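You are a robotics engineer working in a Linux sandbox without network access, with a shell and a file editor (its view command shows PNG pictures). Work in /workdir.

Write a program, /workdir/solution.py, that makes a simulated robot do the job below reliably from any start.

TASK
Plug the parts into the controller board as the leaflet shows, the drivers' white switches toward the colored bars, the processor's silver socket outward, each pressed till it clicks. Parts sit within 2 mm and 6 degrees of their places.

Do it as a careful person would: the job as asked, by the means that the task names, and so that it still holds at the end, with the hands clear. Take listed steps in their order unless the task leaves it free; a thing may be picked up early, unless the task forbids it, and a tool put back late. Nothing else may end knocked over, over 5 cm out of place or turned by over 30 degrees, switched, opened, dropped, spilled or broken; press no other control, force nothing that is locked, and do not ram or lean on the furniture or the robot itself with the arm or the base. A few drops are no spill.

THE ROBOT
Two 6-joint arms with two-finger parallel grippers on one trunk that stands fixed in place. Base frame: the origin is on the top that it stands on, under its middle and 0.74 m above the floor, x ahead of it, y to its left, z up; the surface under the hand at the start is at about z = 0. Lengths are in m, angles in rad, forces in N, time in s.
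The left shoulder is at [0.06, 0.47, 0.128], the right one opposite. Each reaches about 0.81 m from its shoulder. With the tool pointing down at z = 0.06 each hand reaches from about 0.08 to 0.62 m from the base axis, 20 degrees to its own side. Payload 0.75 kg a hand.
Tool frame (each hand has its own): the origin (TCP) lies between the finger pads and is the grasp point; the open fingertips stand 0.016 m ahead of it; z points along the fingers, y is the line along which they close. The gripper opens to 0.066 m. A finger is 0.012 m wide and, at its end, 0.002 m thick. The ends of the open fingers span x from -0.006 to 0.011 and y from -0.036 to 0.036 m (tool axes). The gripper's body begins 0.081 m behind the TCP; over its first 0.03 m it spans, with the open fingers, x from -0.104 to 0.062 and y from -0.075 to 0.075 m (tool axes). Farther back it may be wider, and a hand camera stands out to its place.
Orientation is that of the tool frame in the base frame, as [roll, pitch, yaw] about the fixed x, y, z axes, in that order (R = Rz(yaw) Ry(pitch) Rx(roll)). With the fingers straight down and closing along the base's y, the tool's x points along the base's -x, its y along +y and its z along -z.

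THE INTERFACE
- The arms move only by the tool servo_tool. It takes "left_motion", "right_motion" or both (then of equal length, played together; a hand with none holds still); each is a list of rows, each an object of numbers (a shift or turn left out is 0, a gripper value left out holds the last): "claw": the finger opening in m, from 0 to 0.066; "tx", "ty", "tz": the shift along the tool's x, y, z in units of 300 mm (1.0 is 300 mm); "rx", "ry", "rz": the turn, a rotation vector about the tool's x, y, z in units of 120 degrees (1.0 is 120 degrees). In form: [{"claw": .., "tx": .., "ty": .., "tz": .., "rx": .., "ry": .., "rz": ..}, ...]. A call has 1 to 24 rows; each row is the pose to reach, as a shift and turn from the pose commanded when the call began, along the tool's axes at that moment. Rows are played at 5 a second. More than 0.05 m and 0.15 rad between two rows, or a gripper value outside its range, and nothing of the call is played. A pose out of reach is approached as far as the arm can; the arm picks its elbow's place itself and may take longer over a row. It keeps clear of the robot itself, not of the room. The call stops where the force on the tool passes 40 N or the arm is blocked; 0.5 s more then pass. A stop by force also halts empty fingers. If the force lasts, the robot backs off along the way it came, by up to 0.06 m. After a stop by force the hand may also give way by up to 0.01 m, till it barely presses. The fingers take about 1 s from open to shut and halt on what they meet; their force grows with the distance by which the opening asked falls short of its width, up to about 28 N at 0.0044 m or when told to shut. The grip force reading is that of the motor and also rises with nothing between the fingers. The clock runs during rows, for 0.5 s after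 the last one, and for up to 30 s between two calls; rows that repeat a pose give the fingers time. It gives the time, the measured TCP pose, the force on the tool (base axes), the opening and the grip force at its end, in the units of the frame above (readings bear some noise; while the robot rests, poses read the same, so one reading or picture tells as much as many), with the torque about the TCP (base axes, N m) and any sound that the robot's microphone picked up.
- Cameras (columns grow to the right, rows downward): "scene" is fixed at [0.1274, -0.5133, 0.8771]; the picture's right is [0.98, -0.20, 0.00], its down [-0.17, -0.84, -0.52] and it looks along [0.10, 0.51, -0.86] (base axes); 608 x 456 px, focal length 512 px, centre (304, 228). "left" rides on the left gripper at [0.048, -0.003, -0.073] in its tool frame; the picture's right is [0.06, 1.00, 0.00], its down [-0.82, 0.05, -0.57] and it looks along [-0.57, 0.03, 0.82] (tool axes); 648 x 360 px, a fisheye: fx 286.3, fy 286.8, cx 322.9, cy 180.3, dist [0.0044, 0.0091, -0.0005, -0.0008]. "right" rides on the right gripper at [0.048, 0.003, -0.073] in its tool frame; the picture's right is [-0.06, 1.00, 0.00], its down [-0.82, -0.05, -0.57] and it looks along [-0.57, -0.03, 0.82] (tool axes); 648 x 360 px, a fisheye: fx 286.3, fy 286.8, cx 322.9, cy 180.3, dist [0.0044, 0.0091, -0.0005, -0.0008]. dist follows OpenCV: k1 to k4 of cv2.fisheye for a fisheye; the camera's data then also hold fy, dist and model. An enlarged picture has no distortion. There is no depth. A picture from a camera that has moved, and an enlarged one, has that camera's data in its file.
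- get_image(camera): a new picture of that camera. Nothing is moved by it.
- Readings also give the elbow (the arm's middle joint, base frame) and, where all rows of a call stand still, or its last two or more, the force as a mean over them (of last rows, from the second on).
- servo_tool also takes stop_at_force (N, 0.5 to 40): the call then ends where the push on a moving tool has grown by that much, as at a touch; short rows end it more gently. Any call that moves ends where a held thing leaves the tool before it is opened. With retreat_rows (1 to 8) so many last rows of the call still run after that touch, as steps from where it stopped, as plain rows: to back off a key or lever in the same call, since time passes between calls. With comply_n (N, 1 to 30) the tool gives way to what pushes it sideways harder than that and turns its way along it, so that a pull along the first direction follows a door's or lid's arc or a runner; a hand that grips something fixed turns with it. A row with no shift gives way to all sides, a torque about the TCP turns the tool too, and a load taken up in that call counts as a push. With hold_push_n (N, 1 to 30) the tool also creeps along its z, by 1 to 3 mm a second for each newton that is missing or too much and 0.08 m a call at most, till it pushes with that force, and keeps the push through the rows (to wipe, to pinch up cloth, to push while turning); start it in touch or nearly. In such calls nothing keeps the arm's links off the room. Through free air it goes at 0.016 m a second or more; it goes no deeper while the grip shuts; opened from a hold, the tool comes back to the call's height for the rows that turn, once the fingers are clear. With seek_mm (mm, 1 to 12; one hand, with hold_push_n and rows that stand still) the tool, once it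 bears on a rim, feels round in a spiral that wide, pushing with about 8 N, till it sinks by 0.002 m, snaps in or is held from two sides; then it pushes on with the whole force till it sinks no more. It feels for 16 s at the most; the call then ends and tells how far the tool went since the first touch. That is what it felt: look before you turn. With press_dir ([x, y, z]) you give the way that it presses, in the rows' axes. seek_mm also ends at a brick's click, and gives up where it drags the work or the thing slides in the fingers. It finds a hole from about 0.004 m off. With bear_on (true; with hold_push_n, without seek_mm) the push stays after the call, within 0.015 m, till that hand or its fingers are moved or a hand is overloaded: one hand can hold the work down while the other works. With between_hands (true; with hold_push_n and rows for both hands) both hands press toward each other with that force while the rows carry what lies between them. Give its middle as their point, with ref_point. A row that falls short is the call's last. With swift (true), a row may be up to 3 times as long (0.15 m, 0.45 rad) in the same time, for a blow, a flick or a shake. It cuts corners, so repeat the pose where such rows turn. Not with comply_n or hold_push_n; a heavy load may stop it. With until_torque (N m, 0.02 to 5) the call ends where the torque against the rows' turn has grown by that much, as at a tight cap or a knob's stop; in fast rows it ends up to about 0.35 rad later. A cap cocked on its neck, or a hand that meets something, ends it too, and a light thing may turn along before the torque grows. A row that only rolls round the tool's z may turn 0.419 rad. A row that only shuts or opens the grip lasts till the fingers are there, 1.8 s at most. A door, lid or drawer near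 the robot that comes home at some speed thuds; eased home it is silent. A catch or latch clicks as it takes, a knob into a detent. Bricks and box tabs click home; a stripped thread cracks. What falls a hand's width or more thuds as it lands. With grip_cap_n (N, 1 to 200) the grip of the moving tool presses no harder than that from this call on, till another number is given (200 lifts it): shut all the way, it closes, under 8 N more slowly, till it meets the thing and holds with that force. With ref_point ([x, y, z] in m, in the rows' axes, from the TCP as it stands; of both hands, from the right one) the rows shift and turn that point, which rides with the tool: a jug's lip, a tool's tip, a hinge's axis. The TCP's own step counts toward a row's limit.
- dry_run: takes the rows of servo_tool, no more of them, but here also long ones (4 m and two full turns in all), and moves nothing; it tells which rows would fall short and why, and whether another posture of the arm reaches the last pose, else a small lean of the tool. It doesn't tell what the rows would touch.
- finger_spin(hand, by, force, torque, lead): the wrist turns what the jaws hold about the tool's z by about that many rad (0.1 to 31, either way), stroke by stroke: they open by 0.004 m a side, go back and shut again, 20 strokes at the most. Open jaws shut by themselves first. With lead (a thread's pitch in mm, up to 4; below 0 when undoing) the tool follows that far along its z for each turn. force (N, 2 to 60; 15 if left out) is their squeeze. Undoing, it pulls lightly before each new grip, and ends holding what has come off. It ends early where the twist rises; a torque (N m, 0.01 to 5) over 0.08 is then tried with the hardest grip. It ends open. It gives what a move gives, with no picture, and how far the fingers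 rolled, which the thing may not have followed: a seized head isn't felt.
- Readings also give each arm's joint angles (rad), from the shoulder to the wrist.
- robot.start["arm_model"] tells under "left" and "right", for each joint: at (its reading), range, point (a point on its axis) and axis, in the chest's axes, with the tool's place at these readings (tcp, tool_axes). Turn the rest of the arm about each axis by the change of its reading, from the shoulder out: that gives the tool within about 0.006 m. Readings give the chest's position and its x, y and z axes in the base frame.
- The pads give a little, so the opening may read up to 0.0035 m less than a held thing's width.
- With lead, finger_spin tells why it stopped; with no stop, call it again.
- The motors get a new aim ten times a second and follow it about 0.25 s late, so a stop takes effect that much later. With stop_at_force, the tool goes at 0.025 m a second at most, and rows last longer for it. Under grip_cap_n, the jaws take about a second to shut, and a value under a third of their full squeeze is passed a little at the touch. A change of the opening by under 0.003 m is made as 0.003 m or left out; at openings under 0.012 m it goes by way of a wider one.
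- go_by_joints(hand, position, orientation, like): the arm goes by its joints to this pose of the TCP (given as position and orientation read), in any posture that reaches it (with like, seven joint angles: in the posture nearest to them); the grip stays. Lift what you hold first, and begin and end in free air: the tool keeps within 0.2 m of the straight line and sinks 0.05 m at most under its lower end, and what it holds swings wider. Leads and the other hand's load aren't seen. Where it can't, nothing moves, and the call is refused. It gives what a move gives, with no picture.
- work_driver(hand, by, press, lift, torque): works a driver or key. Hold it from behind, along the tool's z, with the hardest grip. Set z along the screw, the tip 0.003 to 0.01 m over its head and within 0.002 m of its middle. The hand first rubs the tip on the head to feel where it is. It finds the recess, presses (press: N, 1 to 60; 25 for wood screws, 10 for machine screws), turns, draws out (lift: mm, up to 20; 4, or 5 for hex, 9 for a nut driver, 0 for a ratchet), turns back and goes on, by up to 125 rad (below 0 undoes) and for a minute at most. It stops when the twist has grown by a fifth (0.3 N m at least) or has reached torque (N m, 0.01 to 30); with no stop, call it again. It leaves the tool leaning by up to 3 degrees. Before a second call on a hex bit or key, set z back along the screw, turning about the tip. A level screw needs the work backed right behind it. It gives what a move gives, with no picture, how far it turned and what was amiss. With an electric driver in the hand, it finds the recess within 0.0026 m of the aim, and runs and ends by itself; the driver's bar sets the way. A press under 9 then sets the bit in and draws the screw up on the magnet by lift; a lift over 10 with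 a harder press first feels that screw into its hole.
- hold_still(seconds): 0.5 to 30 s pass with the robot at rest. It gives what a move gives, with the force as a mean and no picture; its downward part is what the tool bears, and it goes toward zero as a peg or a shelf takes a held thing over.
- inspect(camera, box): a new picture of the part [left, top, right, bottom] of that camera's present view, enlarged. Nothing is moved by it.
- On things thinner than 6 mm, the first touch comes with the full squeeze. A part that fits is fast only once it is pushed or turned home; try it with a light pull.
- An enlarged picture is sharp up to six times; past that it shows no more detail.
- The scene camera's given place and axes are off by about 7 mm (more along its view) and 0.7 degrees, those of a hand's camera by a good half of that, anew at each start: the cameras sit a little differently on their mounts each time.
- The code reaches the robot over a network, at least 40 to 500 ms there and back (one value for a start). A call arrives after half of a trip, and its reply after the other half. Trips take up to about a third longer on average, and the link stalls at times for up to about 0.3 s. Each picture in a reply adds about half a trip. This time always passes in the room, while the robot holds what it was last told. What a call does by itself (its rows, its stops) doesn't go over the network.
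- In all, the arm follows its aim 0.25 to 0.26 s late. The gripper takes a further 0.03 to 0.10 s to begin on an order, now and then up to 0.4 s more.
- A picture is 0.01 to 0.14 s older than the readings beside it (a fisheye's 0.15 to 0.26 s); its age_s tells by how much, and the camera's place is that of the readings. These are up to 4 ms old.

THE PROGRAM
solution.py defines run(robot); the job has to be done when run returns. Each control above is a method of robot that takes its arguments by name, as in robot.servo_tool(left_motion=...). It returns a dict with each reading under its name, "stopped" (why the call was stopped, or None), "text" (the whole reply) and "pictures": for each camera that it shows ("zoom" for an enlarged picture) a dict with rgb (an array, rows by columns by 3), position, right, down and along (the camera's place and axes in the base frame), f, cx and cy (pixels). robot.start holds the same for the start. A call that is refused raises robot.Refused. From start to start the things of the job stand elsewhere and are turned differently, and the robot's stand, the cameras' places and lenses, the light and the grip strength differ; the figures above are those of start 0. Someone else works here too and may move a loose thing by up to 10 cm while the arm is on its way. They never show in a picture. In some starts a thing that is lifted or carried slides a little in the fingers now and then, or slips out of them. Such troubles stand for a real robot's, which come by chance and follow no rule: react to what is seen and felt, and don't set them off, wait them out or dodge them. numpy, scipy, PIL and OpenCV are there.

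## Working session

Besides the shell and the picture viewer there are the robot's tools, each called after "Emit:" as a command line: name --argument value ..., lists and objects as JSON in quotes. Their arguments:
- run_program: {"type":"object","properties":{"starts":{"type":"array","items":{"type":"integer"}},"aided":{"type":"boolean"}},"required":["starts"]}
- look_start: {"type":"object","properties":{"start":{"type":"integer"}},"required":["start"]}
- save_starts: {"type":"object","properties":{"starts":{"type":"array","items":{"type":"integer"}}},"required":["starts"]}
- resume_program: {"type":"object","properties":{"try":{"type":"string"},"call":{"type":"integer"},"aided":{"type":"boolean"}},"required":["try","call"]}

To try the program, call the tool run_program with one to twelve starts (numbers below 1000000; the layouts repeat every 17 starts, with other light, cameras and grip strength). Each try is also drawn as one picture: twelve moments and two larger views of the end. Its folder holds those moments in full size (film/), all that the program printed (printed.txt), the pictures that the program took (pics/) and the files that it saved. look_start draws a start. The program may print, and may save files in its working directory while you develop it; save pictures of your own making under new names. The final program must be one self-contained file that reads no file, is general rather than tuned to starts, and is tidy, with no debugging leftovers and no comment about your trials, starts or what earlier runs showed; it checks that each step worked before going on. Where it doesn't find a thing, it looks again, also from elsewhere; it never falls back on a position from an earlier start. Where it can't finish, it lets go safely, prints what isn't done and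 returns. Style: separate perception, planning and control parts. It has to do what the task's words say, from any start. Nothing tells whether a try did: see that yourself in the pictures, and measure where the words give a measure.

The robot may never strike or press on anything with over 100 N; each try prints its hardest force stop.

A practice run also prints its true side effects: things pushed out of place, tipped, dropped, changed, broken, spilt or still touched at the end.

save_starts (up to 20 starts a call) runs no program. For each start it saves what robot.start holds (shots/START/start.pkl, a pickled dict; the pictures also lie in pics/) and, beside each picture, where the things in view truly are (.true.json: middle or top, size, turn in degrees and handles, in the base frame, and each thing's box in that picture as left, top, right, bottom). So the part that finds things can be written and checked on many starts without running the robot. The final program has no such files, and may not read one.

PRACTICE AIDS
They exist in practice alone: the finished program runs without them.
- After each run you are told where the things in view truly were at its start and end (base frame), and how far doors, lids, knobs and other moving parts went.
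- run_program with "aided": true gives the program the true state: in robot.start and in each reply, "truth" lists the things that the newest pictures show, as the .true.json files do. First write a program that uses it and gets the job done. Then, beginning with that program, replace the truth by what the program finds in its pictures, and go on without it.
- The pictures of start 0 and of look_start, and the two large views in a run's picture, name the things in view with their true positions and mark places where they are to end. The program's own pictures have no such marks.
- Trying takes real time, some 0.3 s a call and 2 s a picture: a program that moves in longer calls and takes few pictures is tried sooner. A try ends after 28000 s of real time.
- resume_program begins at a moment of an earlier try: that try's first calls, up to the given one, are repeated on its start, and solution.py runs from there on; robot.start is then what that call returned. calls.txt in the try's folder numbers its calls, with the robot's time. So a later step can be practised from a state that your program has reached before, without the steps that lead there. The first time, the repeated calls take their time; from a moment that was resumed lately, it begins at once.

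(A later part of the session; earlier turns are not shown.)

```bash
cd /workdir; cat src/i_room.py src/j_plan.py
```

```text
# ======================================================================================
# Planning: room for the hand, and ways to hold the parts
# ======================================================================================

def lattice(*ranges):
    """Points about 16 mm apart that fill a box, which is given by its ranges in mm."""
    axes = [np.linspace(low, high, int(np.ceil((high - low) / 16)) + 1) for low, high in ranges]
    return np.array(list(itertools.product(*axes))) * MM


HAND_BODY = np.vstack([lattice((-104, -55), (-25, 25), (-137, -97)), lattice((40, 62), (-18, 18), (-95, -76)),
                       lattice((-30, 30), (-75, 75), (-110, -80)), lattice((-35, 35), (-35, 35), (-235, -125))[::2],
                       lattice((-18, 30), (-40, 40), (-40, -40)), lattice((-30, 25), (-48, 48), (-55, -55))])


@lru_cache(maxsize=None)
def finger_points(opening):
    sections = [finger_section(opening, side, back * MM) for side in (-1, 1) for back in (0, 2, 4, 7, 10, 14, 19, 25, 32, 40)]
    return np.vstack([np.linspace(section[a], section[b], 5) for section in sections for a, b in ((0, 1), (2, 3))])


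class HeightMap:
    """How high things stand at each spot of the table."""

    CELL = Ground.CELL / 2
    LEAFLET_SLOPE = 1.55

    def __init__(self, scene, without=None):
        self.origin = scene.ground.grid[0, 0, :2] - self.CELL / 2
        self.heights = np.kron(self._furniture(scene), np.ones((2, 2), np.float32))
        for chain in scene.calibration.chains.values():
            self._post(chain.shoulder, 0.125, 0.02)
            self._post(chain.shoulder, 0.065, 0.4)
        self._post(np.zeros(3), 0.055, 0.05)
        self._post(np.zeros(3), 0.035, 1.0)
        self._stamp(PLAIN_BOARD, scene.board)
        for shape, placed in scene.placed_solids(without) + [part.solid for part in scene.loose if part is not without]:
            self._stamp(shape, placed)
        self.snug = cv2.dilate(self.heights, np.ones((3, 3), np.uint8))
        self.roomy = cv2.dilate(self.heights, cv2.getStructuringElement(cv2.MORPH_ELLIPSE, (15, 15))) + 6 * MM

    def _furniture(self, scene):
        """Small unknown things count as low. Large ones rise away from the robot, as the leaning leaflet does."""
        ground = scene.ground
        flat = ground.grid[..., :2]
        taken = ~ground.bare & (ground.seen | (flat[..., 0] > 0.25))
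        on_board = np.abs(apply(inverse(scene.board), ground.grid))
        taken &= (on_board[..., 0] > 0.155) | (on_board[..., 1] > 0.1)
        known = ([(np.zeros(3), 0.075)] + [(chain.shoulder, 0.15) for chain in scene.calibration.chains.values()]
                 + [(part.middle, part.kind.shape.radius + 0.006) for part in scene.loose])
        for middle, radius in known:
            taken &= np.linalg.norm(flat - middle[:2], axis=-1) > radius
        square = np.ones((3, 3), np.uint8)
        taken = cv2.morphologyEx(cv2.morphologyEx(np.uint8(taken), cv2.MORPH_CLOSE, square), cv2.MORPH_OPEN, square)
        _, labels, stats, _ = cv2.connectedComponentsWithStats(taken)
        large = (stats[labels, cv2.CC_STAT_AREA] * Ground.CELL ** 2 > 0.01) & (taken > 0)
        depth = np.cumsum(large, axis=1) * Ground.CELL * large
        return np.float32(np.clip(self.LEAFLET_SLOPE * depth, 0.02, 0.27) * (large | (taken > 0) & ground.seen))

    def _cells(self, points):
        return (points[..., :2] - self.origin) / self.CELL

    def _fill(self, outline, height):
        cells = self._cells(outline)
        low = np.clip(np.floor(cells.min(axis=0)).astype(int), 0, len(self.heights) - 1)
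        high = np.maximum(np.ceil(cells.max(axis=0)).astype(int), low) + 1
        window = self.heights[low[1]:high[1], low[0]:high[0]]
        layer = np.zeros_like(window)
        cv2.fillConvexPoly(layer, cv2.convexHull(np.int32(np.round((cells - low) * 16))), float(height), shift=4)
        np.maximum(window, layer, out=window)

    def _post(self, middle, radius, height):
        angles = np.arange(24) * 15 * DEG
        self._fill(middle[:2] + radius * np.c_[np.cos(angles), np.sin(angles)], height)

    def _stamp(self, shape, placed):
        for corners in apply(placed, shape.corners).reshape(-1, 8, 3):
            self._fill(corners, corners[:, 2].max())

    def clearance(self, points, layer):
        across, down = np.clip(np.round(self._cells(points)).astype(int), 0, len(layer) - 1).T
        return np.min(points[:, 2] - layer[down, across])

    def admits(self, tool, opening):
        """Whether the hand has room at this pose, and so all the way straight down to it."""
        return (self.clearance(apply(tool, finger_points(opening)), self.snug) > 0
                and self.clearance(apply(tool, HAND_BODY), self.roomy) > 0)


@dataclass(frozen=True, eq=False)
class Grip:
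    tool: np.ndarray          # the tool's pose in the part's frame
    width: float
    cost: float
    central: bool             # whether a push from this grip goes through the middle of the pins

    @property
    def opening(self):
        return self.width + 11 * MM


def handles(kind):
    """Pairs of faces to pinch: the closing axis, the width, the spot (mm), and how much less it is liked."""
    if kind is BLOCK:
        return [(Y, 13.9, (0, 0, 13.5), 0), (X, 21, (0, 0, 13.5), 0.05)]
    if kind in (BLUE_DRIVER, GOLD_DRIVER):
        return [(X, 18.1, (0, 1.5, 15), 0), (Y, 21, (0, 4.5, 18), 2.5), (X, 24, (0, 0, 9.3), 2), (Y, 32, (0, 0, 9.3), 2)]
    if kind is PROCESSOR:
        return [(Y, 15.9, (-16.5, 0, 15.5), 0), (X, 21, (-20.55, 0, 16), 1), (Y, 19.7, (0, 0, 9.3), 2)]
    if kind is RELAY:
        return [(X, 25.9, (0, 0, 24), 0), (Y, 25.8, (0, 0, 24), 0)]
    return [(X, 18, (0, 0, 11), 0), (Y, 4.6, (0, 0, 12), 0.5)]


def crowns(kind):
    """Places for both fingertips to press on, given as the handles are."""
    top = kind.shape.high[:, 2].max() / MM
    if kind is PROCESSOR:
        return [(X, 16, (10, 0, 11.3), 0), (Y, 7, (4, 0, 11.3), 1)]
    if kind in (BLUE_DRIVER, GOLD_DRIVER):
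        return [(Y, 10, (0, 2, top), 0), (X, 10, (0, 1, top), 0.3)]
    return [(X, 11, (0, 0, top), 0), (Y, {BLOCK: 7, RELAY: 11}.get(kind, 0), (0, 0, top), 0.5)]


def tool_on(spot, axis, angle):
    """The tool's pose with its fingertips at a spot (mm), closing along an axis and turned about that from pointing down."""
    approach = turn(axis, angle * DEG) @ -Z
    rotation = np.c_[np.cross(axis, approach), axis, approach]
    return pose(np.array(spot) * MM - rotation @ FINGERTIP, rotation)


def presses_for(kind):
    return [Grip(tool_on(spot, sign * axis, angle), width * MM, cost, True) for (axis, width, spot, cost), angle, sign
            in itertools.product(crowns(kind), range(-30, 31, 10), (1, -1))]


@lru_cache(maxsize=None)
def grips_for(kind):
    """All grips, from every side, in which the fingers touch the part at their tips alone."""
    grips = []
    for (axis, width, spot, cost), angle, sign in itertools.product(handles(kind), range(0, 360, 10), (1, -1)):
        for short in (0, 3.2) if width == 18 else (0,):
            tool = tool_on(spot, sign * axis, angle) @ pose(-short * MM * Z)
            if not kind.shape.holds(apply(tool @ pose(MM * Z), finger_points((width + 1.5) * MM))):
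                grips.append(Grip(tool, width * MM, cost + 0.1 * short, np.hypot(*spot[:2]) < 5))
    return grips


# ======================================================================================
# Planning: which part goes where, by which hand, and along which way
# ======================================================================================

CARRY_HEIGHT = 0.06
SIDES = {"left": 1, "right": -1}


@dataclass(eq=False)
class Move:
    cost: float
    part: Part
    side: str
    grip: Grip
    goal: np.ndarray          # where the part is to be, in the room
    slot: Slot = None         # None: it is set down on the table, to be taken up again in a better way


@dataclass(eq=False)
class Load:
    kind: Kind
    grip: Grip
    pose: np.ndarray          # the part's pose in the tool
    support: float = 0.72     # how well its last picture bore it out

    @property
    def present_grip(self):
        return replace(self.grip, tool=inverse(self.pose))


def tilt_of(placed, upright=1):
    return np.arccos(np.clip(upright * placed[2, 2], -1, 1))


def tilt_cost(tool):
    return (tilt_of(tool, -1) / (20 * DEG)) ** 2


def seats(slot):
    return [slot.seat() @ pose(rotation=about_z(yaw)) for yaw in (0, np.pi)[:1 + slot.kind.symmetric]]


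def nearest_seat(slot, placed):
    return min(seats(slot), key=lambda seat: gap(seat, placed)[1])


class Planner:
    SET_DOWN_COST = 3.0

    def __init__(self, scene):
        self.scene, self.calibration = scene, scene.calibration

    def room(self, side, tool):
        """How far the arm is from its limits at a pose. The arm also has to stay off its own base and the post."""
        chain = self.calibration.chains[side]
        wrist, shoulder = (tool[:3, 3] - chain.hand * tool[:3, 2])[:2], chain.shoulder[:2]
        reach = wrist - shoulder
        nearest = shoulder + reach * np.clip(-shoulder @ reach / (reach @ reach), 0, 1)
        if np.linalg.norm(reach) < 0.14 or np.linalg.norm(nearest) < 0.085:
            return -1.0
        return chain.room(self.calibration.angles_for(side, tool))

    def strain(self, side, tool):
        """The cost of working at a pose, coming down on it from above."""
        room = min(self.room(side, tool), self.room(side, shifted(tool, 0.025 * Z)))
        return tilt_cost(tool) + 0.12 / (room + 0.05) if room > 0.06 else np.inf

    def holds(self, kind, placed, heights, among=None):
        """The cost of each (side, grip) with which a hand can hold a part that is at this pose."""
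        costs = {}
        for grip, sides in among.items() if among is not None else ((grip, SIDES) for grip in grips_for(kind)):
            tool = placed @ grip.tool
            if tilt_of(tool, -1) < 62 * DEG:
                strains = {(side, grip): self.strain(side, tool) for side in sides}
                if min(strains.values()) < np.inf and heights.admits(tool, grip.opening):
                    costs.update((hold, cost + grip.cost / 2) for hold, cost in strains.items() if cost < np.inf)
        return costs

    def plugging_holds(self, kind, seat, heights):
        """As `holds`, but a camera that would see the board at a flat angle counts against a hold."""
        def slant(side, grip):
            sight = (seat @ grip.tool)[:3, :3] @ unit(FINGERTIP - self.calibration.mounts[side][:3, 3])
            return np.arccos(-sight[2])
        return {hold: cost + (slant(*hold) / (50 * DEG)) ** 4 for hold, cost in self.holds(kind, seat, heights).items()}

    def next_move(self, slots, shunned=()):
        """The best first move toward filling one of these slots, or None."""
        heights = HeightMap(self.scene)
        parts = [part for part in self.scene.loose if any(slot.kind is part.kind for slot in slots)]
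        sources = {part: {hold: cost + 3 * shunned.count((part.kind, *hold)) + 2 * (part.support == 0) for hold, cost
                          in self.holds(part.kind, part.pose, HeightMap(self.scene, part)).items()} for part in parts}
        goals = [(slot, self.scene.board @ seat, self.plugging_holds(slot.kind, self.scene.board @ seat, heights))
                 for slot in slots for seat in seats(slot)]
        moves = [Move(source[hold] + cost, part, *hold, goal, slot) for part, source in sources.items()
                 for slot, goal, ends in goals if slot.kind is part.kind for hold, cost in ends.items() if hold in source]
        best = min(moves, key=lambda move: move.cost, default=None)
        for part in sorted(parts, key=lambda part: min(sources[part].values(), default=np.inf)):
            ends = {}
            for hold, cost in (entry for slot, _, costs in goals if slot.kind is part.kind for entry in costs.items()):
                ends[hold] = min(cost, ends.get(hold, np.inf))
            least = self.SET_DOWN_COST + min(sources[part].values(), default=np.inf) + min(ends.values(), default=np.inf)
            if least < (best.cost if best else np.inf):
                best = min(filter(None, [best, self._by_way_of_table(part, sources[part], ends)]),
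                           key=lambda move: move.cost, default=None)
                if best:
                    break
        return best

    def _by_way_of_table(self, part, starts, ends):
        """The best move that sets a part down so that it can then be plugged in, or at least lies more upright."""
        kind, heights = part.kind, HeightMap(self.scene, part)
        rests = [kind.usual_rest] + (kind.rests if gap_in_tilt(part.pose, kind.usual_rest) > 100 * DEG else [])
        rests = [rest @ pose(rotation=about_z(yaw)) for rest in rests
                 for yaw in (0, np.pi)[:1 + (kind.symmetric and abs(rest[2, 2]) < 0.99)]]
        spots, moves = self.free_spots(part, heights), []
        for rest in rests:
            first, second = by_grip(starts, rest), by_grip(ends, rest)
            for spot, yaw in itertools.product(spots, range(0, 360, 30)):
                placed = pose(rotation=about_z(yaw * DEG)) @ rest
                placed = shifted(placed, (spot - apply(placed, kind.shape.middle)) * (1, 1, 0))
                there = self.holds(kind, placed, heights, first)
                if there:
                    hold = min(there, key=lambda hold: starts[hold] + there[hold])
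                    onward = min((cost + ends[hold] for hold, cost in self.holds(kind, placed, heights, second).items()),
                                 default=30 + 10 * gap_in_tilt(placed, kind.usual_rest))
                    moves.append(Move(self.SET_DOWN_COST + starts[hold] + there[hold] + onward, part, *hold, placed))
        return min(moves, key=lambda move: move.cost, default=None)

    def way_to_table(self, side, load, placed):
        """The best move that sets down a part that a hand holds at this pose."""
        return self._by_way_of_table(Part(load.kind, placed), {(side, load.present_grip): 0}, {})

    def can_plug(self, side, load, seat):
        """Whether a part can still be plugged in as it now lies in the fingers."""
        distance, angle = gap(inverse(load.grip.tool), load.pose)
        tool = seat @ inverse(load.pose)
        return distance < 2 * MM and angle < 4 * DEG or (
            self.room(side, tool) > 0.03 and HeightMap(self.scene).admits(shifted(tool, 1.5 * MM * Z), load.grip.width + 5 * MM))

    def pressing_pose(self, slot, rather):
        """The side, the pose and the opening for pressing straight down on the part that stands in a slot, or None."""
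        placed, heights, options = self.scene.placed[slot], HeightMap(self.scene, slot), []
        for side, press in itertools.product(SIDES, presses_for(slot.kind)):
            tips = apply(placed @ press.tool, FINGERTIP + np.outer((-1, 1), press.width / 2 * Y))
            rotation = nearest_seat(slot, placed)[:3, :3] @ press.tool[:3, :3]
            tool = self.scene.board @ pose(np.r_[tips.mean(axis=0)[:2], tips[:, 2].max()] - rotation @ FINGERTIP, rotation)
            cost = self.strain(side, tool) + press.cost + (side != rather)
            if cost < np.inf and heights.admits(shifted(tool, -slot.kind.stroke / 2 * Z), press.width):
                options.append((cost, side, tool, press.width))
        return min(options, key=lambda option: option[0])[1:] if options else None

    def free_spots(self, part, heights, count=5):
        """Bare spots with room around them, spread out, and within easy reach of both hands where that can be."""
        grid = self.scene.ground.grid
        free = cv2.distanceTransform(np.uint8(heights.heights[::2, ::2] == 0), cv2.DIST_L2, 3) * Ground.CELL
        reaches = [np.linalg.norm((grid - chain.shoulder)[..., :2], axis=-1) for chain in self.calibration.chains.values()]
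        merit = np.minimum(free, 0.06) - np.maximum(*reaches)
        merit[(free < part.kind.shape.radius + 0.016) | (grid[..., 0] < 0.1) | ~self.scene.ground.bare] = -np.inf
        chosen = []
        while len(chosen) < count and merit.max() > -np.inf:
            chosen.append(grid.reshape(-1, 3)[merit.argmax()])
            merit[np.linalg.norm(grid - chosen[-1], axis=-1) < 0.04 * len(chosen)] = -np.inf
        return chosen

    def raised(self, side, tool, height):
        """The pose with the fingertips lifted to a height, drawn toward the shoulder as far as the reach needs."""
        tool = shifted(tool, max(0, height - apply(tool, FINGERTIP)[2]) * Z)
        inward = unit((self.calibration.chains[side].shoulder - tool[:3, 3]) * (1, 1, 0))
        options = [shifted(tool, inward * pull) for pull in np.arange(0, 0.08, 0.004)]
        return next((option for option in options if self.room(side, option) > 0.05), tool)

    def route(self, side, start, goal, load):
        """Joint angles to pass through between two raised poses, with these points (tool's frame) kept in the clear."""
        chain, heights = self.calibration.chains[side], HeightMap(self.scene)
        points = np.vstack([HAND_BODY, load])
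        end = self.calibration.angles_for(side, goal)

        def drawn_in(angles, radius, height):
            middle = chain.angles(pose(chain.shoulder * (1, 1, 0) + (radius, 0, height), POINTING_DOWN))
            return np.r_[angles[0], middle[1:5], angles[5]]

        def clearance(way):
            return min(heights.clearance(apply(self.calibration.tool(side, angles), points), heights.roomy)
                       for a, b in zip([start] + way, way) for angles in np.linspace(a, b, 24))

        ways = [[end]] + [[drawn_in(angles, radius, height) for angles in via] + [end]
                          for radius, height in ((0.46, 0.12), (0.36, 0.16), (0.3, 0.22))
                          for via in ([(start + end) / 2], [start], [end], [start, end])]
        enough = min(0.004, clearance([start]), heights.clearance(apply(goal, points), heights.roomy)) - 0.001
        return next((way for way in ways if clearance(way) > enough), None) or max(ways, key=clearance)

    def viewpoints(self, point, distance):
        """Poses, each with its side, from which a hand's camera sees a point clear of the fingers. The easiest first."""
        heights, options = HeightMap(self.scene), []
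        for (side, chain), lean, yaw in itertools.product(self.calibration.chains.items(), (0, 15, 30), range(0, 360, 45)):
            rotation = about_z(heading(point - chain.shoulder)) @ about_y(-lean * DEG) @ about_z(yaw * DEG) @ POINTING_DOWN
            offset = self.calibration.mounts[side][:3, 3] + distance * unit(np.array([-0.2, 0, 1]))
            tool = pose(point - rotation @ offset, rotation)
            cost = self.strain(side, tool)
            if cost < np.inf and heights.admits(shifted(tool, -0.02 * Z), 0.066):
                options.append((cost, side, tool))
        return [(side, tool) for _, side, tool in sorted(options, key=lambda option: option[0])]


def gap_in_tilt(placed, rest):
    """By how much a part has to be tipped to get from one way of lying to another."""
    return np.arccos(np.clip(placed[2, :3] @ rest[2, :3], -1, 1))


def by_grip(holds, rest):
    """The sides of the holds that best suit a part in this way of lying, listed under their grips."""
    costs = {hold: cost + tilt_cost(rest @ hold[1].tool) for hold, cost in holds.items()}
    sides = {}
    for side, grip in sorted(costs, key=costs.get)[:30]:
        sides.setdefault(grip, []).append(side)
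    return sides
```

```bash
cd /workdir; cat src/m_arm.py src/o_hands.py src/p_plug.py
```

```text
# ======================================================================================
# Control: the arms
# ======================================================================================

class Mishap(Exception):
    """A step did not work out."""


class Dropped(Mishap):
    """The fingers have lost what they held."""


class Unseen(Mishap):
    """A picture does not show a thing where it should be."""


class Link:
    """The robot's controls, with the newest readings and a count of the clicks heard."""

    def __init__(self, robot):
        self.robot, self.readings, self.clicks = robot, robot.start, 0

    def call(self, name, **arguments):
        try:
            reply = getattr(self.robot, name)(**arguments)
        except self.robot.Refused as refusal:
            raise Mishap(f"{name} was refused: {refusal}") from refusal
        if "left_position" in reply:
            self.readings = reply
        self.clicks += any(sound in str(reply.get("heard")) for sound in ("snap", "click"))
        return reply

    def tool_reading(self, side):
        rotation = Rotation.from_euler("xyz", self.readings[f"{side}_orientation"]).as_matrix()
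        return pose(self.readings[f"{side}_position"], rotation)


class Arm:
    """Brings a tool to true poses. The joints are springs with friction, so the command has to lead them."""

    SPRING = np.array([50, 320, 280, 37, 37, 20])
    WEIGHT = np.array([0, 13, 8, 0, 0, 0])            # what each spring bears, as a weight at the tool
    FRICTION = np.array([4, 0, 0, 1, 1, 5]) * 1e-3    # as the lag that it causes
    GEAR_FRICTION = np.array([0, 0.58, 0.85, 0, 0, 0])  # as a share of the sag
    LEARNING = np.array([0.5, 0.5, 0.4, 0.4, 0.4, 0.5])
    STILL = np.array([0.3, 0.2, 1.5, 2, 2, 3]) * 1e-3
    FINE = [1, 3, 4]

    def __init__(self, link, calibration, side):
        self.link, self.calibration, self.side = link, calibration, side
        self.chain = calibration.chains[side]
        self.bias = np.zeros(6)
        self.held_width = None
        self.command = link.tool_reading(side)

    @property
    def width(self):
        return self.link.readings[f"{self.side}_width"]

    @property
    def force(self):
        return np.array(self.link.readings[f"{self.side}_force"])

    @property
    def angles(self):
        return self.chain.angles(self.link.tool_reading(self.side))

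    @property
    def tool(self):
        return self.calibration.tool(self.side, self.angles)

    def anchor(self):
        """Commands the present pose outright, since rows count from a command that cannot be read."""
        readings = self.link.readings
        self.command = self.link.tool_reading(self.side)
        self.link.call("go_by_joints", hand=self.side, position=list(readings[f"{self.side}_position"]),
                       orientation=list(readings[f"{self.side}_orientation"]), like=list(readings[f"{self.side}_joint angles"]))

    def _play(self, poses, claw=None):
        for first in range(0, len(poses), 24):
            rows = []
            for goal in poses[first:first + 24]:
                step = inverse(self.command) @ goal
                values = np.r_[step[:3, 3] / 0.3, turn_vector(step[:3, :3]) / (120 * DEG)]
                rows.append(dict(zip(("tx", "ty", "tz", "rx", "ry", "rz"), values.tolist())))
                if claw is not None:
                    rows[-1]["claw"] = float(claw)
            stopped = self.link.call("servo_tool", **{f"{self.side}_motion": rows})["stopped"]
            self.command = self.link.tool_reading(self.side) if stopped else goal
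            if self.held_width and self.width < max(self.held_width - 0.0045, 0.001):
                self.held_width = None
                raise Dropped("the part slipped out of the fingers")
            if stopped:
                raise Mishap(f"the {self.side} arm was stopped: {stopped}")

    def _run_through(self, aims, stride, rest, claw=None):
        """Plays straight lines in the joints from the command through these angles, then rests for some rows."""
        poses, start = [], self.chain.angles(self.command)
        for end in aims:
            line = [self.chain.forward(angles) for angles in np.linspace(start, end, 9)]
            length = max(max(distance, angle / 3) for distance, angle in map(gap, line, line[1:]))
            poses += [self.chain.forward(angles) for angles in np.linspace(start, end, int(8 * length / stride) + 2)[1:]]
            start = end
        self._play(poses + poses[-1:] * rest, claw)

    def _aim(self, angles, way):
        """The command under which the joints come to rest at these angles, each moving in its given way."""
        sag = self.WEIGHT * self.chain.jacobian(angles)[2] / self.SPRING
        friction = self.FRICTION + self.GEAR_FRICTION * np.abs(sag)
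        return np.clip(angles + sag + self.bias + way * friction, self.chain.LOW - 0.02, self.chain.HIGH + 0.02)

    def travel(self, waypoints, claw=None, stride=0.03):
        """A long move through joint angles, which ends within a few millimetres."""
        way = np.sign(waypoints[-1] - ([self.angles] + waypoints)[-2])
        self._run_through([self._aim(angles, 0) for angles in waypoints[:-1]] + [self._aim(waypoints[-1], way)], stride, 3, claw)

    def step(self, tool, in_touch=False):
        """A short move. What it misses by in free air is learnt for the next one."""
        goal = self.calibration.angles_for(self.side, tool)
        way = np.sign(goal - self.angles) * (np.abs(goal - self.angles) > self.STILL)
        self._run_through([np.where(way, self._aim(goal, way), self.chain.angles(self.command))], 0.006, 3)
        if not in_touch:
            self.bias = np.clip(self.bias + self.LEARNING * np.abs(way) * np.clip(goal - self.angles, -0.015, 0.015), -0.03, 0.03)

    def settle(self, tool):
        """Steps toward a pose until the tool is close to it. Tells whether it got there."""
        bias = self.bias
        for tolerance in (0.9, 1.0, 1.3, 1.6, 2.0, 2.8):
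            self.step(tool)
            if gap(self.tool, tool)[0] < tolerance * MM:
                return True
        self.bias = bias
        return False

    def push(self, tool, point, force):
        """Leans on the joints' springs so that, at this pose, a point on the tool exerts a force."""
        goal = self.calibration.angles_for(self.side, tool)
        slopes = carried(self.chain.jacobian(goal + self.calibration.offsets[self.side]), point - tool[:3, 3])
        lead = slopes[:3].T @ force / self.SPRING
        self._run_through([self._aim(goal, np.clip(lead / 0.006, -1, 1)) + lead], 0.002, 2)

    def fine_turns(self, point, shift):
        """Turns of the shoulder and the wrist that shift a point on the tool. The other joints stick too much for fine work."""
        slopes = carried(self.chain.jacobian(self.angles + self.calibration.offsets[self.side]), point - self.tool[:3, 3])[:3]
        turns = np.zeros(6)
        turns[self.FINE] = np.linalg.solve(slopes[:, self.FINE].T @ slopes[:, self.FINE] + 1e-4 * np.eye(3), slopes[:, self.FINE].T @ shift)
        return turns

    def dab(self, angles, point, lift, depth):
        """Lifts a point on the tool above where these angles put it, and comes down to press lightly there."""
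        up, way = self.fine_turns(point, Z), np.eye(6)[1]
        top, bottom = (self._aim(angles + height * up, np.sign(height) * way) for height in (lift, -depth))
        line = np.vstack([np.linspace(self.chain.angles(self.command), top, 3)[1:], np.linspace(top, bottom, 5), bottom])
        self._play([self.chain.forward(aim) for aim in line])

    def relax(self):
        self._run_through([self._aim(self.angles, 0)], 0.004, 2)

    def grasp(self, width):
        """Shuts the fingers. Tells whether they hold something of this width."""
        self._play([self.command] * 4, 0.0)
        self.held_width = width if -0.0036 < self.width - width < 0.002 else None
        return self.held_width is not None

    def open(self, opening):
        self.held_width = None
        self._play([self.command] * 3, opening)


# ======================================================================================
# Control: getting about
# ======================================================================================

def hand_pose(side, x, y, z, yaw=0, lean_back=0):
    """A pose of the left hand, or its mirror image for the right one."""
    return pose((x, SIDES[side] * y, z), about_z(SIDES[side] * yaw * DEG) @ about_y(lean_back * DEG) @ POINTING_DOWN)


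class Hands:
    """Moves one arm at a time over the table, with the other one parked."""

    PARKED = (0.3, 0.47, 0.22)

    def __init__(self, link, planner):
        self.planner, self.calibration = planner, planner.calibration
        self.arms = {side: Arm(link, self.calibration, side) for side in SIDES}
        self.working = None

    def take(self, side):
        if self.working != side:
            self.park()
        self.working = side
        return self.arms[side]

    def park(self):
        if self.working:
            self.go_over(self.arms[self.working], hand_pose(self.working, *self.PARKED))
        self.working = None

    def go_straight(self, arm, tool, stride=0.03, claw=None):
        arm.travel([self.calibration.angles_for(arm.side, tool)], claw, stride)

    def rise(self, arm, height):
        self.go_straight(arm, self.planner.raised(arm.side, shifted(arm.tool, height * Z), 0), stride=0.012)

    def go_over(self, arm, tool, load=None, claw=None):
        """Lifts the hand clear, brings it round over a pose and comes down to that."""
        points, height = finger_points(0.04), CARRY_HEIGHT
        if load:
            points = np.vstack([points, apply(load.pose, load.kind.shape.corners)])
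            height += max(apply(end, FINGERTIP)[2] - apply(end, points)[:, 2].min() for end in (arm.tool, tool))
        lifts = [self.planner.raised(arm.side, arm.tool, height)]
        if apply(arm.tool, FINGERTIP)[2] < height - 0.02:
            lifts.insert(0, self.planner.raised(arm.side, shifted(arm.tool, 0.02 * Z), 0))
        way = [self.calibration.angles_for(arm.side, lift) for lift in lifts]
        way += self.planner.route(arm.side, way[-1], self.planner.raised(arm.side, tool, height), points)
        arm.travel(way + [self.calibration.angles_for(arm.side, self.planner.raised(arm.side, tool, 0))], claw)


# ======================================================================================
# Control: getting a part into its socket
# ======================================================================================

PUSHES = (8, 14, 20, 26, 32, 38)      # as asked of the joints' springs; their friction takes a third of it


def sideways(miss):
    return np.linalg.norm(miss[:2])


class Insertion:
    """Lands a held part's pins on the mouth of its socket, and pushes until it clicks."""

    OFFSETS = np.array([(0, 0), (0, 0), (0.6, 0.6), (-0.6, -0.6), (0.6, -0.6), (-0.6, 0.6)]) * MM

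    def __init__(self, arm, eyes, load, seat):
        self.arm, self.eyes, self.load = arm, eyes, load
        self.mouth = shifted(seat, load.kind.stroke * Z)
        self.board, self.clicks = eyes.scene.board, arm.link.clicks

    @property
    def clicked(self):
        return self.arm.link.clicks > self.clicks

    @property
    def placed(self):
        """The part's pose on the board, if it lies in the fingers as it was last seen."""
        return inverse(self.board) @ self.arm.tool @ self.load.pose

    @property
    def miss(self):
        return step_between(self.mouth, self.placed)

    @property
    def has_entered(self):
        miss = self.miss
        return miss[2] < -1.2 * MM and sideways(miss) < 2 * MM and np.linalg.norm(miss[3:]) < 14 * DEG

    def tool_at(self, height, offset=(0, 0)):
        return self.board @ shifted(self.mouth, np.r_[offset, height]) @ inverse(self.load.pose)

    def look(self):
        self.board = self.eyes.see_load(self.arm.side, self.load)
        note(what="look", d=self.miss)  # DEV

    def attempt(self, offset):
        """Tells whether the part has gone into its socket, home or not. If it has not, it is lifted off again."""
        for height in (8 * MM, 5 * MM, 4 * MM):
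            self.arm.step(self.tool_at(height, offset))
            note(what="hover", d=self.miss)  # DEV
        self.look()
        if self._land(offset):
            self._push()
        self.arm.relax()
        if not self.clicked:
            self.look()
        if self.clicked or self.has_entered:
            return True
        self.arm.travel([self.arm.calibration.angles_for(self.arm.side, self.tool_at(10 * MM, self.miss[:2]))], stride=0.005)
        self.look()
        return False

    def _trust_touch(self, height):
        """The pins touched the mouth at this supposed height. A picture is least sure along its line of sight, so the error lies there."""
        arm = self.arm
        sight = unit(self.load.pose[:3, 3] - arm.calibration.mounts[arm.side][:3, 3])
        self.load.pose = shifted(self.load.pose, sight * height / max(0.6, -arm.tool[2, :3] @ sight))
        note(what="touch", h=height * 1e3)  # DEV

    def _land(self, offset):
        """Dabs the pins on the socket, correcting the aim each time, until they come down at the right spot."""
        arm, axes = self.arm, self.board[:3, :3]
        spot = apply(self.board @ self.mouth, np.zeros(3)) + axes @ np.r_[offset, 0]
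        landing = arm.angles + arm.fine_turns(spot, spot - (arm.tool @ self.load.pose)[:3, 3])
        for count in range(7):
            arm.dab(landing, spot, lift=5 * MM, depth=4 * MM)
            miss = self.miss[:3] - np.r_[offset, 0]
            note(what="dab", d=self.miss, f=arm.force)  # DEV
            if miss[2] > 1.8 * MM and count < 2:
                self._trust_touch(miss[2])
                landing = landing + arm.fine_turns(spot, miss[2] * Z)
                miss = self.miss[:3] - np.r_[offset, 0]
            elif sideways(miss) < (0.55 + 0.05 * count) * MM or miss[2] < -3 * MM and sideways(miss) < 1.2 * MM and self.load.kind is BLOCK:
                return True
            landing = landing - max(0.4, 1 / (count + 1.4)) * arm.fine_turns(spot, axes @ (miss * (1, 1, 0)))
        return False

    def _push(self):
        """Pushes harder and harder. It ends at the click, or where the part sticks, strays or slides in the fingers."""
        start = miss = self.miss
        stroke = self.load.kind.stroke
        for force in PUSHES:
            tool = self.tool_at(miss[2] - 0.5 * MM, miss[:2])
            self.arm.push(tool, apply(tool, FINGERTIP), -force * Z)
            progress, miss = miss[2] - self.miss[2], self.miss
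            note(what="push", n=force, d=miss, f=self.arm.force, click=self.clicked)  # DEV
            sticks = force > PUSHES[0] and progress < 0.4 * MM and miss[2] > 1.5 * MM - stroke
            strays = sideways(miss - start) > 1.8 * MM
            slides = miss[2] < -(stroke + 2.5 * MM if self.load.grip.central else stroke / 2)
            if sticks and not self.clicked and start[2] - miss[2] < 1.3 * MM and self.load.kind is not BLOCK:
                self._trust_touch(miss[2] + 0.5 * MM)
            if self.clicked or sticks or strays or slides or self.arm.force[2] > 30:
                return


def press_with_fingertips(arm, tool):
    """Presses down on what lies under the fingertips at this pose. Tells whether it clicked."""
    clicks, spot = arm.link.clicks, apply(tool, FINGERTIP)
    for height in (10 * MM, 5 * MM, 3 * MM):
        arm.step(shifted(tool, height * Z))
    arm.step(shifted(tool, -MM * Z), in_touch=True)
    for force in PUSHES + (44,):
        arm.push(shifted(tool, (arm.tool[2, 3] - tool[2, 3]) * Z), spot, -force * Z)
        miss = step_between(tool, arm.tool)
        note(what="press", n=force, d=miss, f=arm.force, click=arm.link.clicks > clicks)  # DEV
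        if arm.link.clicks > clicks or arm.force[2] > 30 or sideways(miss) > 4 * MM or miss[2] < -10 * MM:
            break
    arm.relax()
    return arm.link.clicks > clicks
```

```bash
cd /workdir; cat src/f_calib.py src/h_chain.py; cat exp/gc.py exp/lib.py exp/rec.py exp/ed.py
```

```text
# ======================================================================================
# Perception: where the hands and their cameras truly are
# ======================================================================================

def carried(steps, lever):
    """Shifts and turns (columns) about one point, restated for a point that lies `lever` away."""
    return np.vstack([steps[:3] + np.cross(steps[3:].T, lever).T, steps[3:]])


def turned_twice(rotation):
    return np.kron(np.eye(2), rotation)


@dataclass
class Sighting:
    side: str
    angles: np.ndarray
    fit: Fit
    target: str               # "fingers" or "board"


class Calibration:
    """Solves for each arm's joint offsets and camera mount, and for the board's place, from all sightings."""

    OFFSET_SIGMA = np.array([0.6, 0.8, 1.0, 3, 3, 3]) * DEG
    MOUNT_SIGMA = np.r_[np.full(3, 5 * MM), np.full(3, 0.4 * DEG)]
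    ARM_NOISE = np.r_[np.full(3, 0.7 * MM), np.full(3, 0.2 * DEG)]
    PLANAR = [0, 1, 5]

    def __init__(self, chains, mounts):
        self.chains, self.stated_mounts, self.mounts = chains, mounts, dict(mounts)
        self.offsets = {side: np.zeros(6) for side in chains}
        self.columns = {side: slice(12 * n, 12 * n + 12) for n, side in enumerate(chains)}
        self.board, self.sightings = None, []
        self._solve()

    def tool(self, side, angles):
        return self.chains[side].forward(angles + self.offsets[side])

    def camera(self, side, angles):
        return self.tool(side, angles) @ self.mounts[side]

    def angles_for(self, side, tool):
        """What the joints have to read for the tool to be truly at this pose."""
        return self.chains[side].angles(tool) - self.offsets[side]

    def _slopes(self, side, angles, point, on_board):
        """How a thing seen at this point moves with the unknowns, less the board's own motion."""
        tool = self.tool(side, angles)
        slopes = np.zeros((6, 27))
        slopes[:, self.columns[side]] = np.hstack([
            carried(self.chains[side].jacobian(angles + self.offsets[side]), point - tool[:3, 3]),
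            carried(turned_twice(tool[:3, :3]), point - apply(tool, self.mounts[side][:3, 3]))])
        if on_board:
            slopes[self.PLANAR, [24, 25, 26]] = -1
        return slopes

    def spread(self, side, angles, point, on_board=False):
        """The covariance, in the camera's axes, of where a thing known to be at this point will show."""
        slopes = turned_twice(self.camera(side, angles)[:3, :3].T) @ self._slopes(side, angles, point, on_board)
        return slopes @ self.covariance @ slopes.T + np.diag((2 * self.ARM_NOISE) ** 2)

    def surprise(self, side, angles, fit):
        """The squared distance, in standard deviations, of a sighting of the board from what was expected."""
        miss, slopes, noise = self._equations(Sighting(side, angles, fit, "board"))
        return miss @ np.linalg.solve(slopes @ self.covariance @ slopes.T + noise, miss)

    def board_sightings(self, side):
        return sum(sighting.side == side and sighting.target == "board" for sighting in self.sightings)

    def learn(self, side, angles, fit, target):
        self.sightings.append(Sighting(side, angles, fit, target))
        for _ in range(2 if len(self.sightings) < 20 else 1):
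            self._solve()

    def move_board(self, board):
        """Takes note that the board has been moved, as if it had lain there in all sightings so far."""
        for sighting in self.sightings:
            if sighting.target == "board":
                camera = self.camera(sighting.side, sighting.angles)
                sighting.fit.pose = inverse(camera) @ board @ inverse(self.board) @ camera @ sighting.fit.pose
        self.board = board

    def _equations(self, sighting):
        side, target = sighting.side, sighting.target
        noise = np.linalg.inv(sighting.fit.information + stiffness(1, 3))
        if target == "fingers":
            mount = self.mounts[side]
            seen, axes = mount @ sighting.fit.pose, turned_twice(mount[:3, :3])
            slopes = np.zeros((6, 27))
            slopes[:, self.columns[side]][:, 6:] = carried(np.eye(6), seen[:3, 3] - mount[:3, 3])
            floor = np.r_[np.full(3, 0.1 * MM), np.full(3, 0.5 * DEG)]
            return step_between(seen, np.eye(4)), slopes, axes @ noise @ axes.T + np.diag(floor ** 2)
        camera = self.camera(side, sighting.angles)
        seen, axes = camera @ sighting.fit.pose, turned_twice(camera[:3, :3])
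        return (step_between(seen, self.board), self._slopes(side, sighting.angles, seen[:3, 3], True),
                axes @ noise @ axes.T + np.diag(self.ARM_NOISE ** 2))

    def _solve(self):
        weights = 1 / np.r_[np.tile(np.r_[self.OFFSET_SIGMA, self.MOUNT_SIGMA], 2), 0.05, 0.05, 0.2] ** 2
        normal, push = np.diag(weights), np.zeros(27)
        for side, columns in self.columns.items():
            push[columns] = weights[columns] * np.r_[-self.offsets[side], step_between(self.mounts[side], self.stated_mounts[side])]
        for sighting in self.sightings:
            miss, slopes, noise = self._equations(sighting)
            trust = np.linalg.inv(noise)
            trust /= np.sqrt(1 + miss @ trust @ miss / 25) if len(self.sightings) > 8 else 1
            normal += slopes.T @ trust @ slopes
            push += slopes.T @ trust @ miss
        self.covariance = np.linalg.inv(normal)
        step = self.covariance @ push
        for side, columns in self.columns.items():
            self.offsets[side] = self.offsets[side] + step[columns][:6]
            self.mounts[side] = nudged(self.mounts[side], step[columns][6:])
        if self.board is not None:
            self.board = nudged(self.board, np.r_[step[24:26], 0, 0, 0, step[26]])


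# ======================================================================================
# Planning: the arm's kinematics
# ======================================================================================

POINTING_DOWN = np.diag([-1.0, 1, -1])


class Chain:
    """An arm by its angles: azimuth, upper arm's rise, elbow's bend, forearm roll, wrist pitch, hand roll."""

    FLANGE = np.array([[0, 0, 1.0], [0, 1, 0], [-1, 0, 0]])
    LOW = np.array([-2.9, 0.2, 0.2, -1.7, 0.25, -2.98])
    HIGH = np.array([2.9, 2.6, 2.8, 1.7, 2.14, 2.98])

    def __init__(self, model, chest):
        points = np.array(model["point"]) + chest
        self.shoulder = points[1]
        self.upper = np.linalg.norm(points[3] - points[1])
        self.fore = np.linalg.norm(points[5] - points[3])
        self.hand = np.linalg.norm(np.array(model["tcp"]) + chest - points[5])

    def forward(self, angles):
        upper = about_z(angles[0]) @ about_y(-angles[1])
        fore = upper @ about_y(angles[2])
        hand = fore @ about_x(angles[3]) @ about_y(angles[4]) @ about_x(angles[5])
        tip = self.shoulder + self.upper * upper[:, 0] + self.fore * fore[:, 0] + self.hand * hand[:, 0]
        return pose(tip, hand @ self.FLANGE)

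    def angles(self, tool):
        """The angles for a pose. Beyond the arm's reach the elbow's bend comes out below zero."""
        wrist = tool[:3, 3] - self.hand * tool[:3, 2] - self.shoulder
        span = np.linalg.norm(wrist)
        cosine = (span ** 2 - self.upper ** 2 - self.fore ** 2) / (2 * self.upper * self.fore)
        bend = np.arccos(max(cosine, -1)) if cosine <= 1 else -np.arccosh(cosine)
        rise = np.arcsin(wrist[2] / span) + np.arctan2(self.fore * np.sin(bend), self.upper + self.fore * np.cos(bend))
        hand = (about_z(heading(wrist)) @ about_y(bend - rise)).T @ tool[:3, :3] @ self.FLANGE.T
        return np.array([heading(wrist), rise, bend, np.arctan2(hand[1, 0], -hand[2, 0]),
                         np.arccos(np.clip(hand[0, 0], -1, 1)), np.arctan2(hand[0, 1], hand[0, 2])])

    def room(self, angles):
        """How far the joint nearest to a limit is from it."""
        return min(np.min(angles - self.LOW), np.min(self.HIGH - angles))

    def jacobian(self, angles):
        here = self.forward(angles)
        return np.stack([step_between(here, self.forward(angles + step)) for step in np.eye(6) * 1e-5], axis=1) / 1e-5
from lib import *
from notes import load
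def known_cost(plan,backdrop):
    rays=plan.grid.reshape(-1,3)-plan.eye;near=np.full(len(rays),np.inf);names=np.full(len(rays),'table',object)
    for shape,placed in backdrop:
        reach,which,_=shape.cast(apply(inverse(placed),plan.eye),rays@placed[:3,:3],prints=True)
        hit=reach<near;near[hit]=reach[hit];names[hit]=np.array([b[2] for b in shape.boxes],object)[which[hit]]
    names=names.reshape(plan.valid.shape);cost=plan.table_cost.copy()
    for name in set(names.ravel())-{'table'}:
        region=cv2.dilate(np.uint8(names==name),np.ones((3,3),np.uint8))>0
        cost[region]=np.minimum(cost[region],colour_cost(plan.rgb[region],name))
    return cost
ims=[]
for run,n in (('20:103',512),('20:101',30),('20:102',36),('20:104',38)):
    L=load(run)
    while 'state' not in L[n]: n+=1
    v,sc=restore(L,n);plan=v.plan(sc.board[:3,3]+0.018*Z,0.17,0.0012)
    cost=known_cost(plan,[(BOARD,sc.board)]+sc.placed_solids())
    ims+=[np.uint8(np.clip(plan.rgb,0,255))[::-1],np.dstack([np.uint8(255*cost*plan.valid)]*3)[::-1]]
show(ims,4,1.15)
import glob as _g
def note(**k): pass
TAG=[None]
exec(''.join(open(f).read() for f in sorted(_g.glob('/workdir/src/*.py'))))
from lg import *
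np.set_printoptions(precision=4,suppress=True,linewidth=200)
def overlay(picture,shape,placed,occluders=(),up=1,im=None,backdrop=None):
    e=Edges(picture,shape,placed,3,occluders,backdrop)
    if im is None: im=cv2.resize(picture.rgb,None,fx=up,fy=up,interpolation=cv2.INTER_CUBIC)
    s=np.max(e.strength*np.exp(-0.5*(e.offsets/1.2)**2),axis=1) if len(e.pixels) else []
    for u,k in zip(e.pixels,s): cv2.circle(im,tuple(int(v) for v in np.round(((u+0.5)*up-0.5)*16)),14,(255,255,0) if k>0.3 else (255,0,255),-1,cv2.LINE_AA,4)
    return im
def rpose(e,h): return pose(e[h+'_position'],Rotation.from_euler('xyz',e[h+'_orientation']).as_matrix())
def with_readings(L):
    last=None
    for e in L:
        if 'left_position' in e: last=e
        e['R']=last
    return L
def fm(v,k=1): return '['+' '.join(f'{x:.{k}f}' for x in v)+']'
def st(s): return fm(s[:3]*1e3)+fm(np.degrees(s[3:]))
KIND={k.name:k for k in KINDS};SLOT={s.name:s for st_ in LEAFLET_STEPS for s in st_}
def restore(L,n):
    """the view and the scene at a logged picture"""
    s=L[n]['state'];chains={side:Chain(L[0]['arm_model'][side],np.array(L[0]['chest position'])) for side in SIDES}
    c=Calibration(chains,s['mounts']);c.offsets=dict(s['offsets']);c.mounts=dict(s['mounts']);c.board=s['board'];c.covariance=s['covariance']
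    sc=Scene(c);sc.loose=[Part(KIND[k],p) for k,p in s['loose']];sc.lost=[Part(KIND[k],p) for k,p in s['lost']];sc.placed={SLOT[k]:p for k,p in s['placed'].items()}
    return View(c,s['side'],s['angles'],s['opening'],Picture(pic(L[n])),s['gain']),sc

# ---- development recorder (not part of the final program) ----
import pickle, time
np.set_printoptions(precision=4,suppress=True,linewidth=200)
LOG=[];TAG=[None]
def _rec(name,kw,r):
    e={k:v for k,v in r.items() if k!='pictures'}
    e['pics']={k:{a:(b if a!='rgb' else cv2.imencode('.png',b)[1]) for a,b in p.items()} for k,p in r.get('pictures',{}).items()}
    e.update(call=name,kw=kw,n=len(LOG),tag=TAG[0]);LOG.append(e)
_call=Link.call
def _logged(self,name,**kw):
    if not LOG: _rec('start',{},self.robot.start)
    r=_call(self,name,**kw);_rec(name,kw,r);return r
Link.call=_logged
def note(**kw): LOG[-1].setdefault('notes',[]).append(kw)
def save_log(): pickle.dump(LOG,open('log.pkl','wb'))
import copy
STATE={}
_init=Eyes.__init__
def _eyes_init(self,link): _init(self,link);STATE['eyes']=self
Eyes.__init__=_eyes_init
_zoom=Eyes._zoom
def _zoom_logged(self,side,corners):
    v=_zoom(self,side,corners);c,s=self.calibration,self.scene
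    LOG[-1]['state']=dict(side=side,angles=v.angles,opening=self.link.readings[side+'_width'],gain=v.gain,offsets=dict(c.offsets),mounts=dict(c.mounts),board=c.board,covariance=c.covariance,
        loose=[(p.kind.name,p.pose) for p in s.loose],placed={k.name:p for k,p in s.placed.items()},lost=[(p.kind.name,p.pose) for p in s.lost])
    return v
Eyes._zoom=_zoom_logged
_see_load=Eyes.see_load
def _see_load_logged(self,side,load):
    before=(load.kind.name,load.pose,load.grip.tool,load.grip.width,load.support)
    try: return _see_load(self,side,load)
    finally: LOG[-1]['load']=before
Eyes.see_load=_see_load_logged
def sub(path, a, b):
    path='/workdir/src/'+path
    s=open(path).read(); assert s.count(a)==1, (path,a,s.count(a)); open(path,'w').write(s.replace(a,b))
def between(path, a, b, new):
    """replace from the start of a up to (not including) b; b None = end of file"""
    path='/workdir/src/'+path
    s=open(path).read(); assert s.count(a)==1,(path,a,s.count(a)); i=s.index(a); k=s.index(b,i+1) if b else len(s)
    open(path,'w').write(s[:i]+new+s[k:])
```

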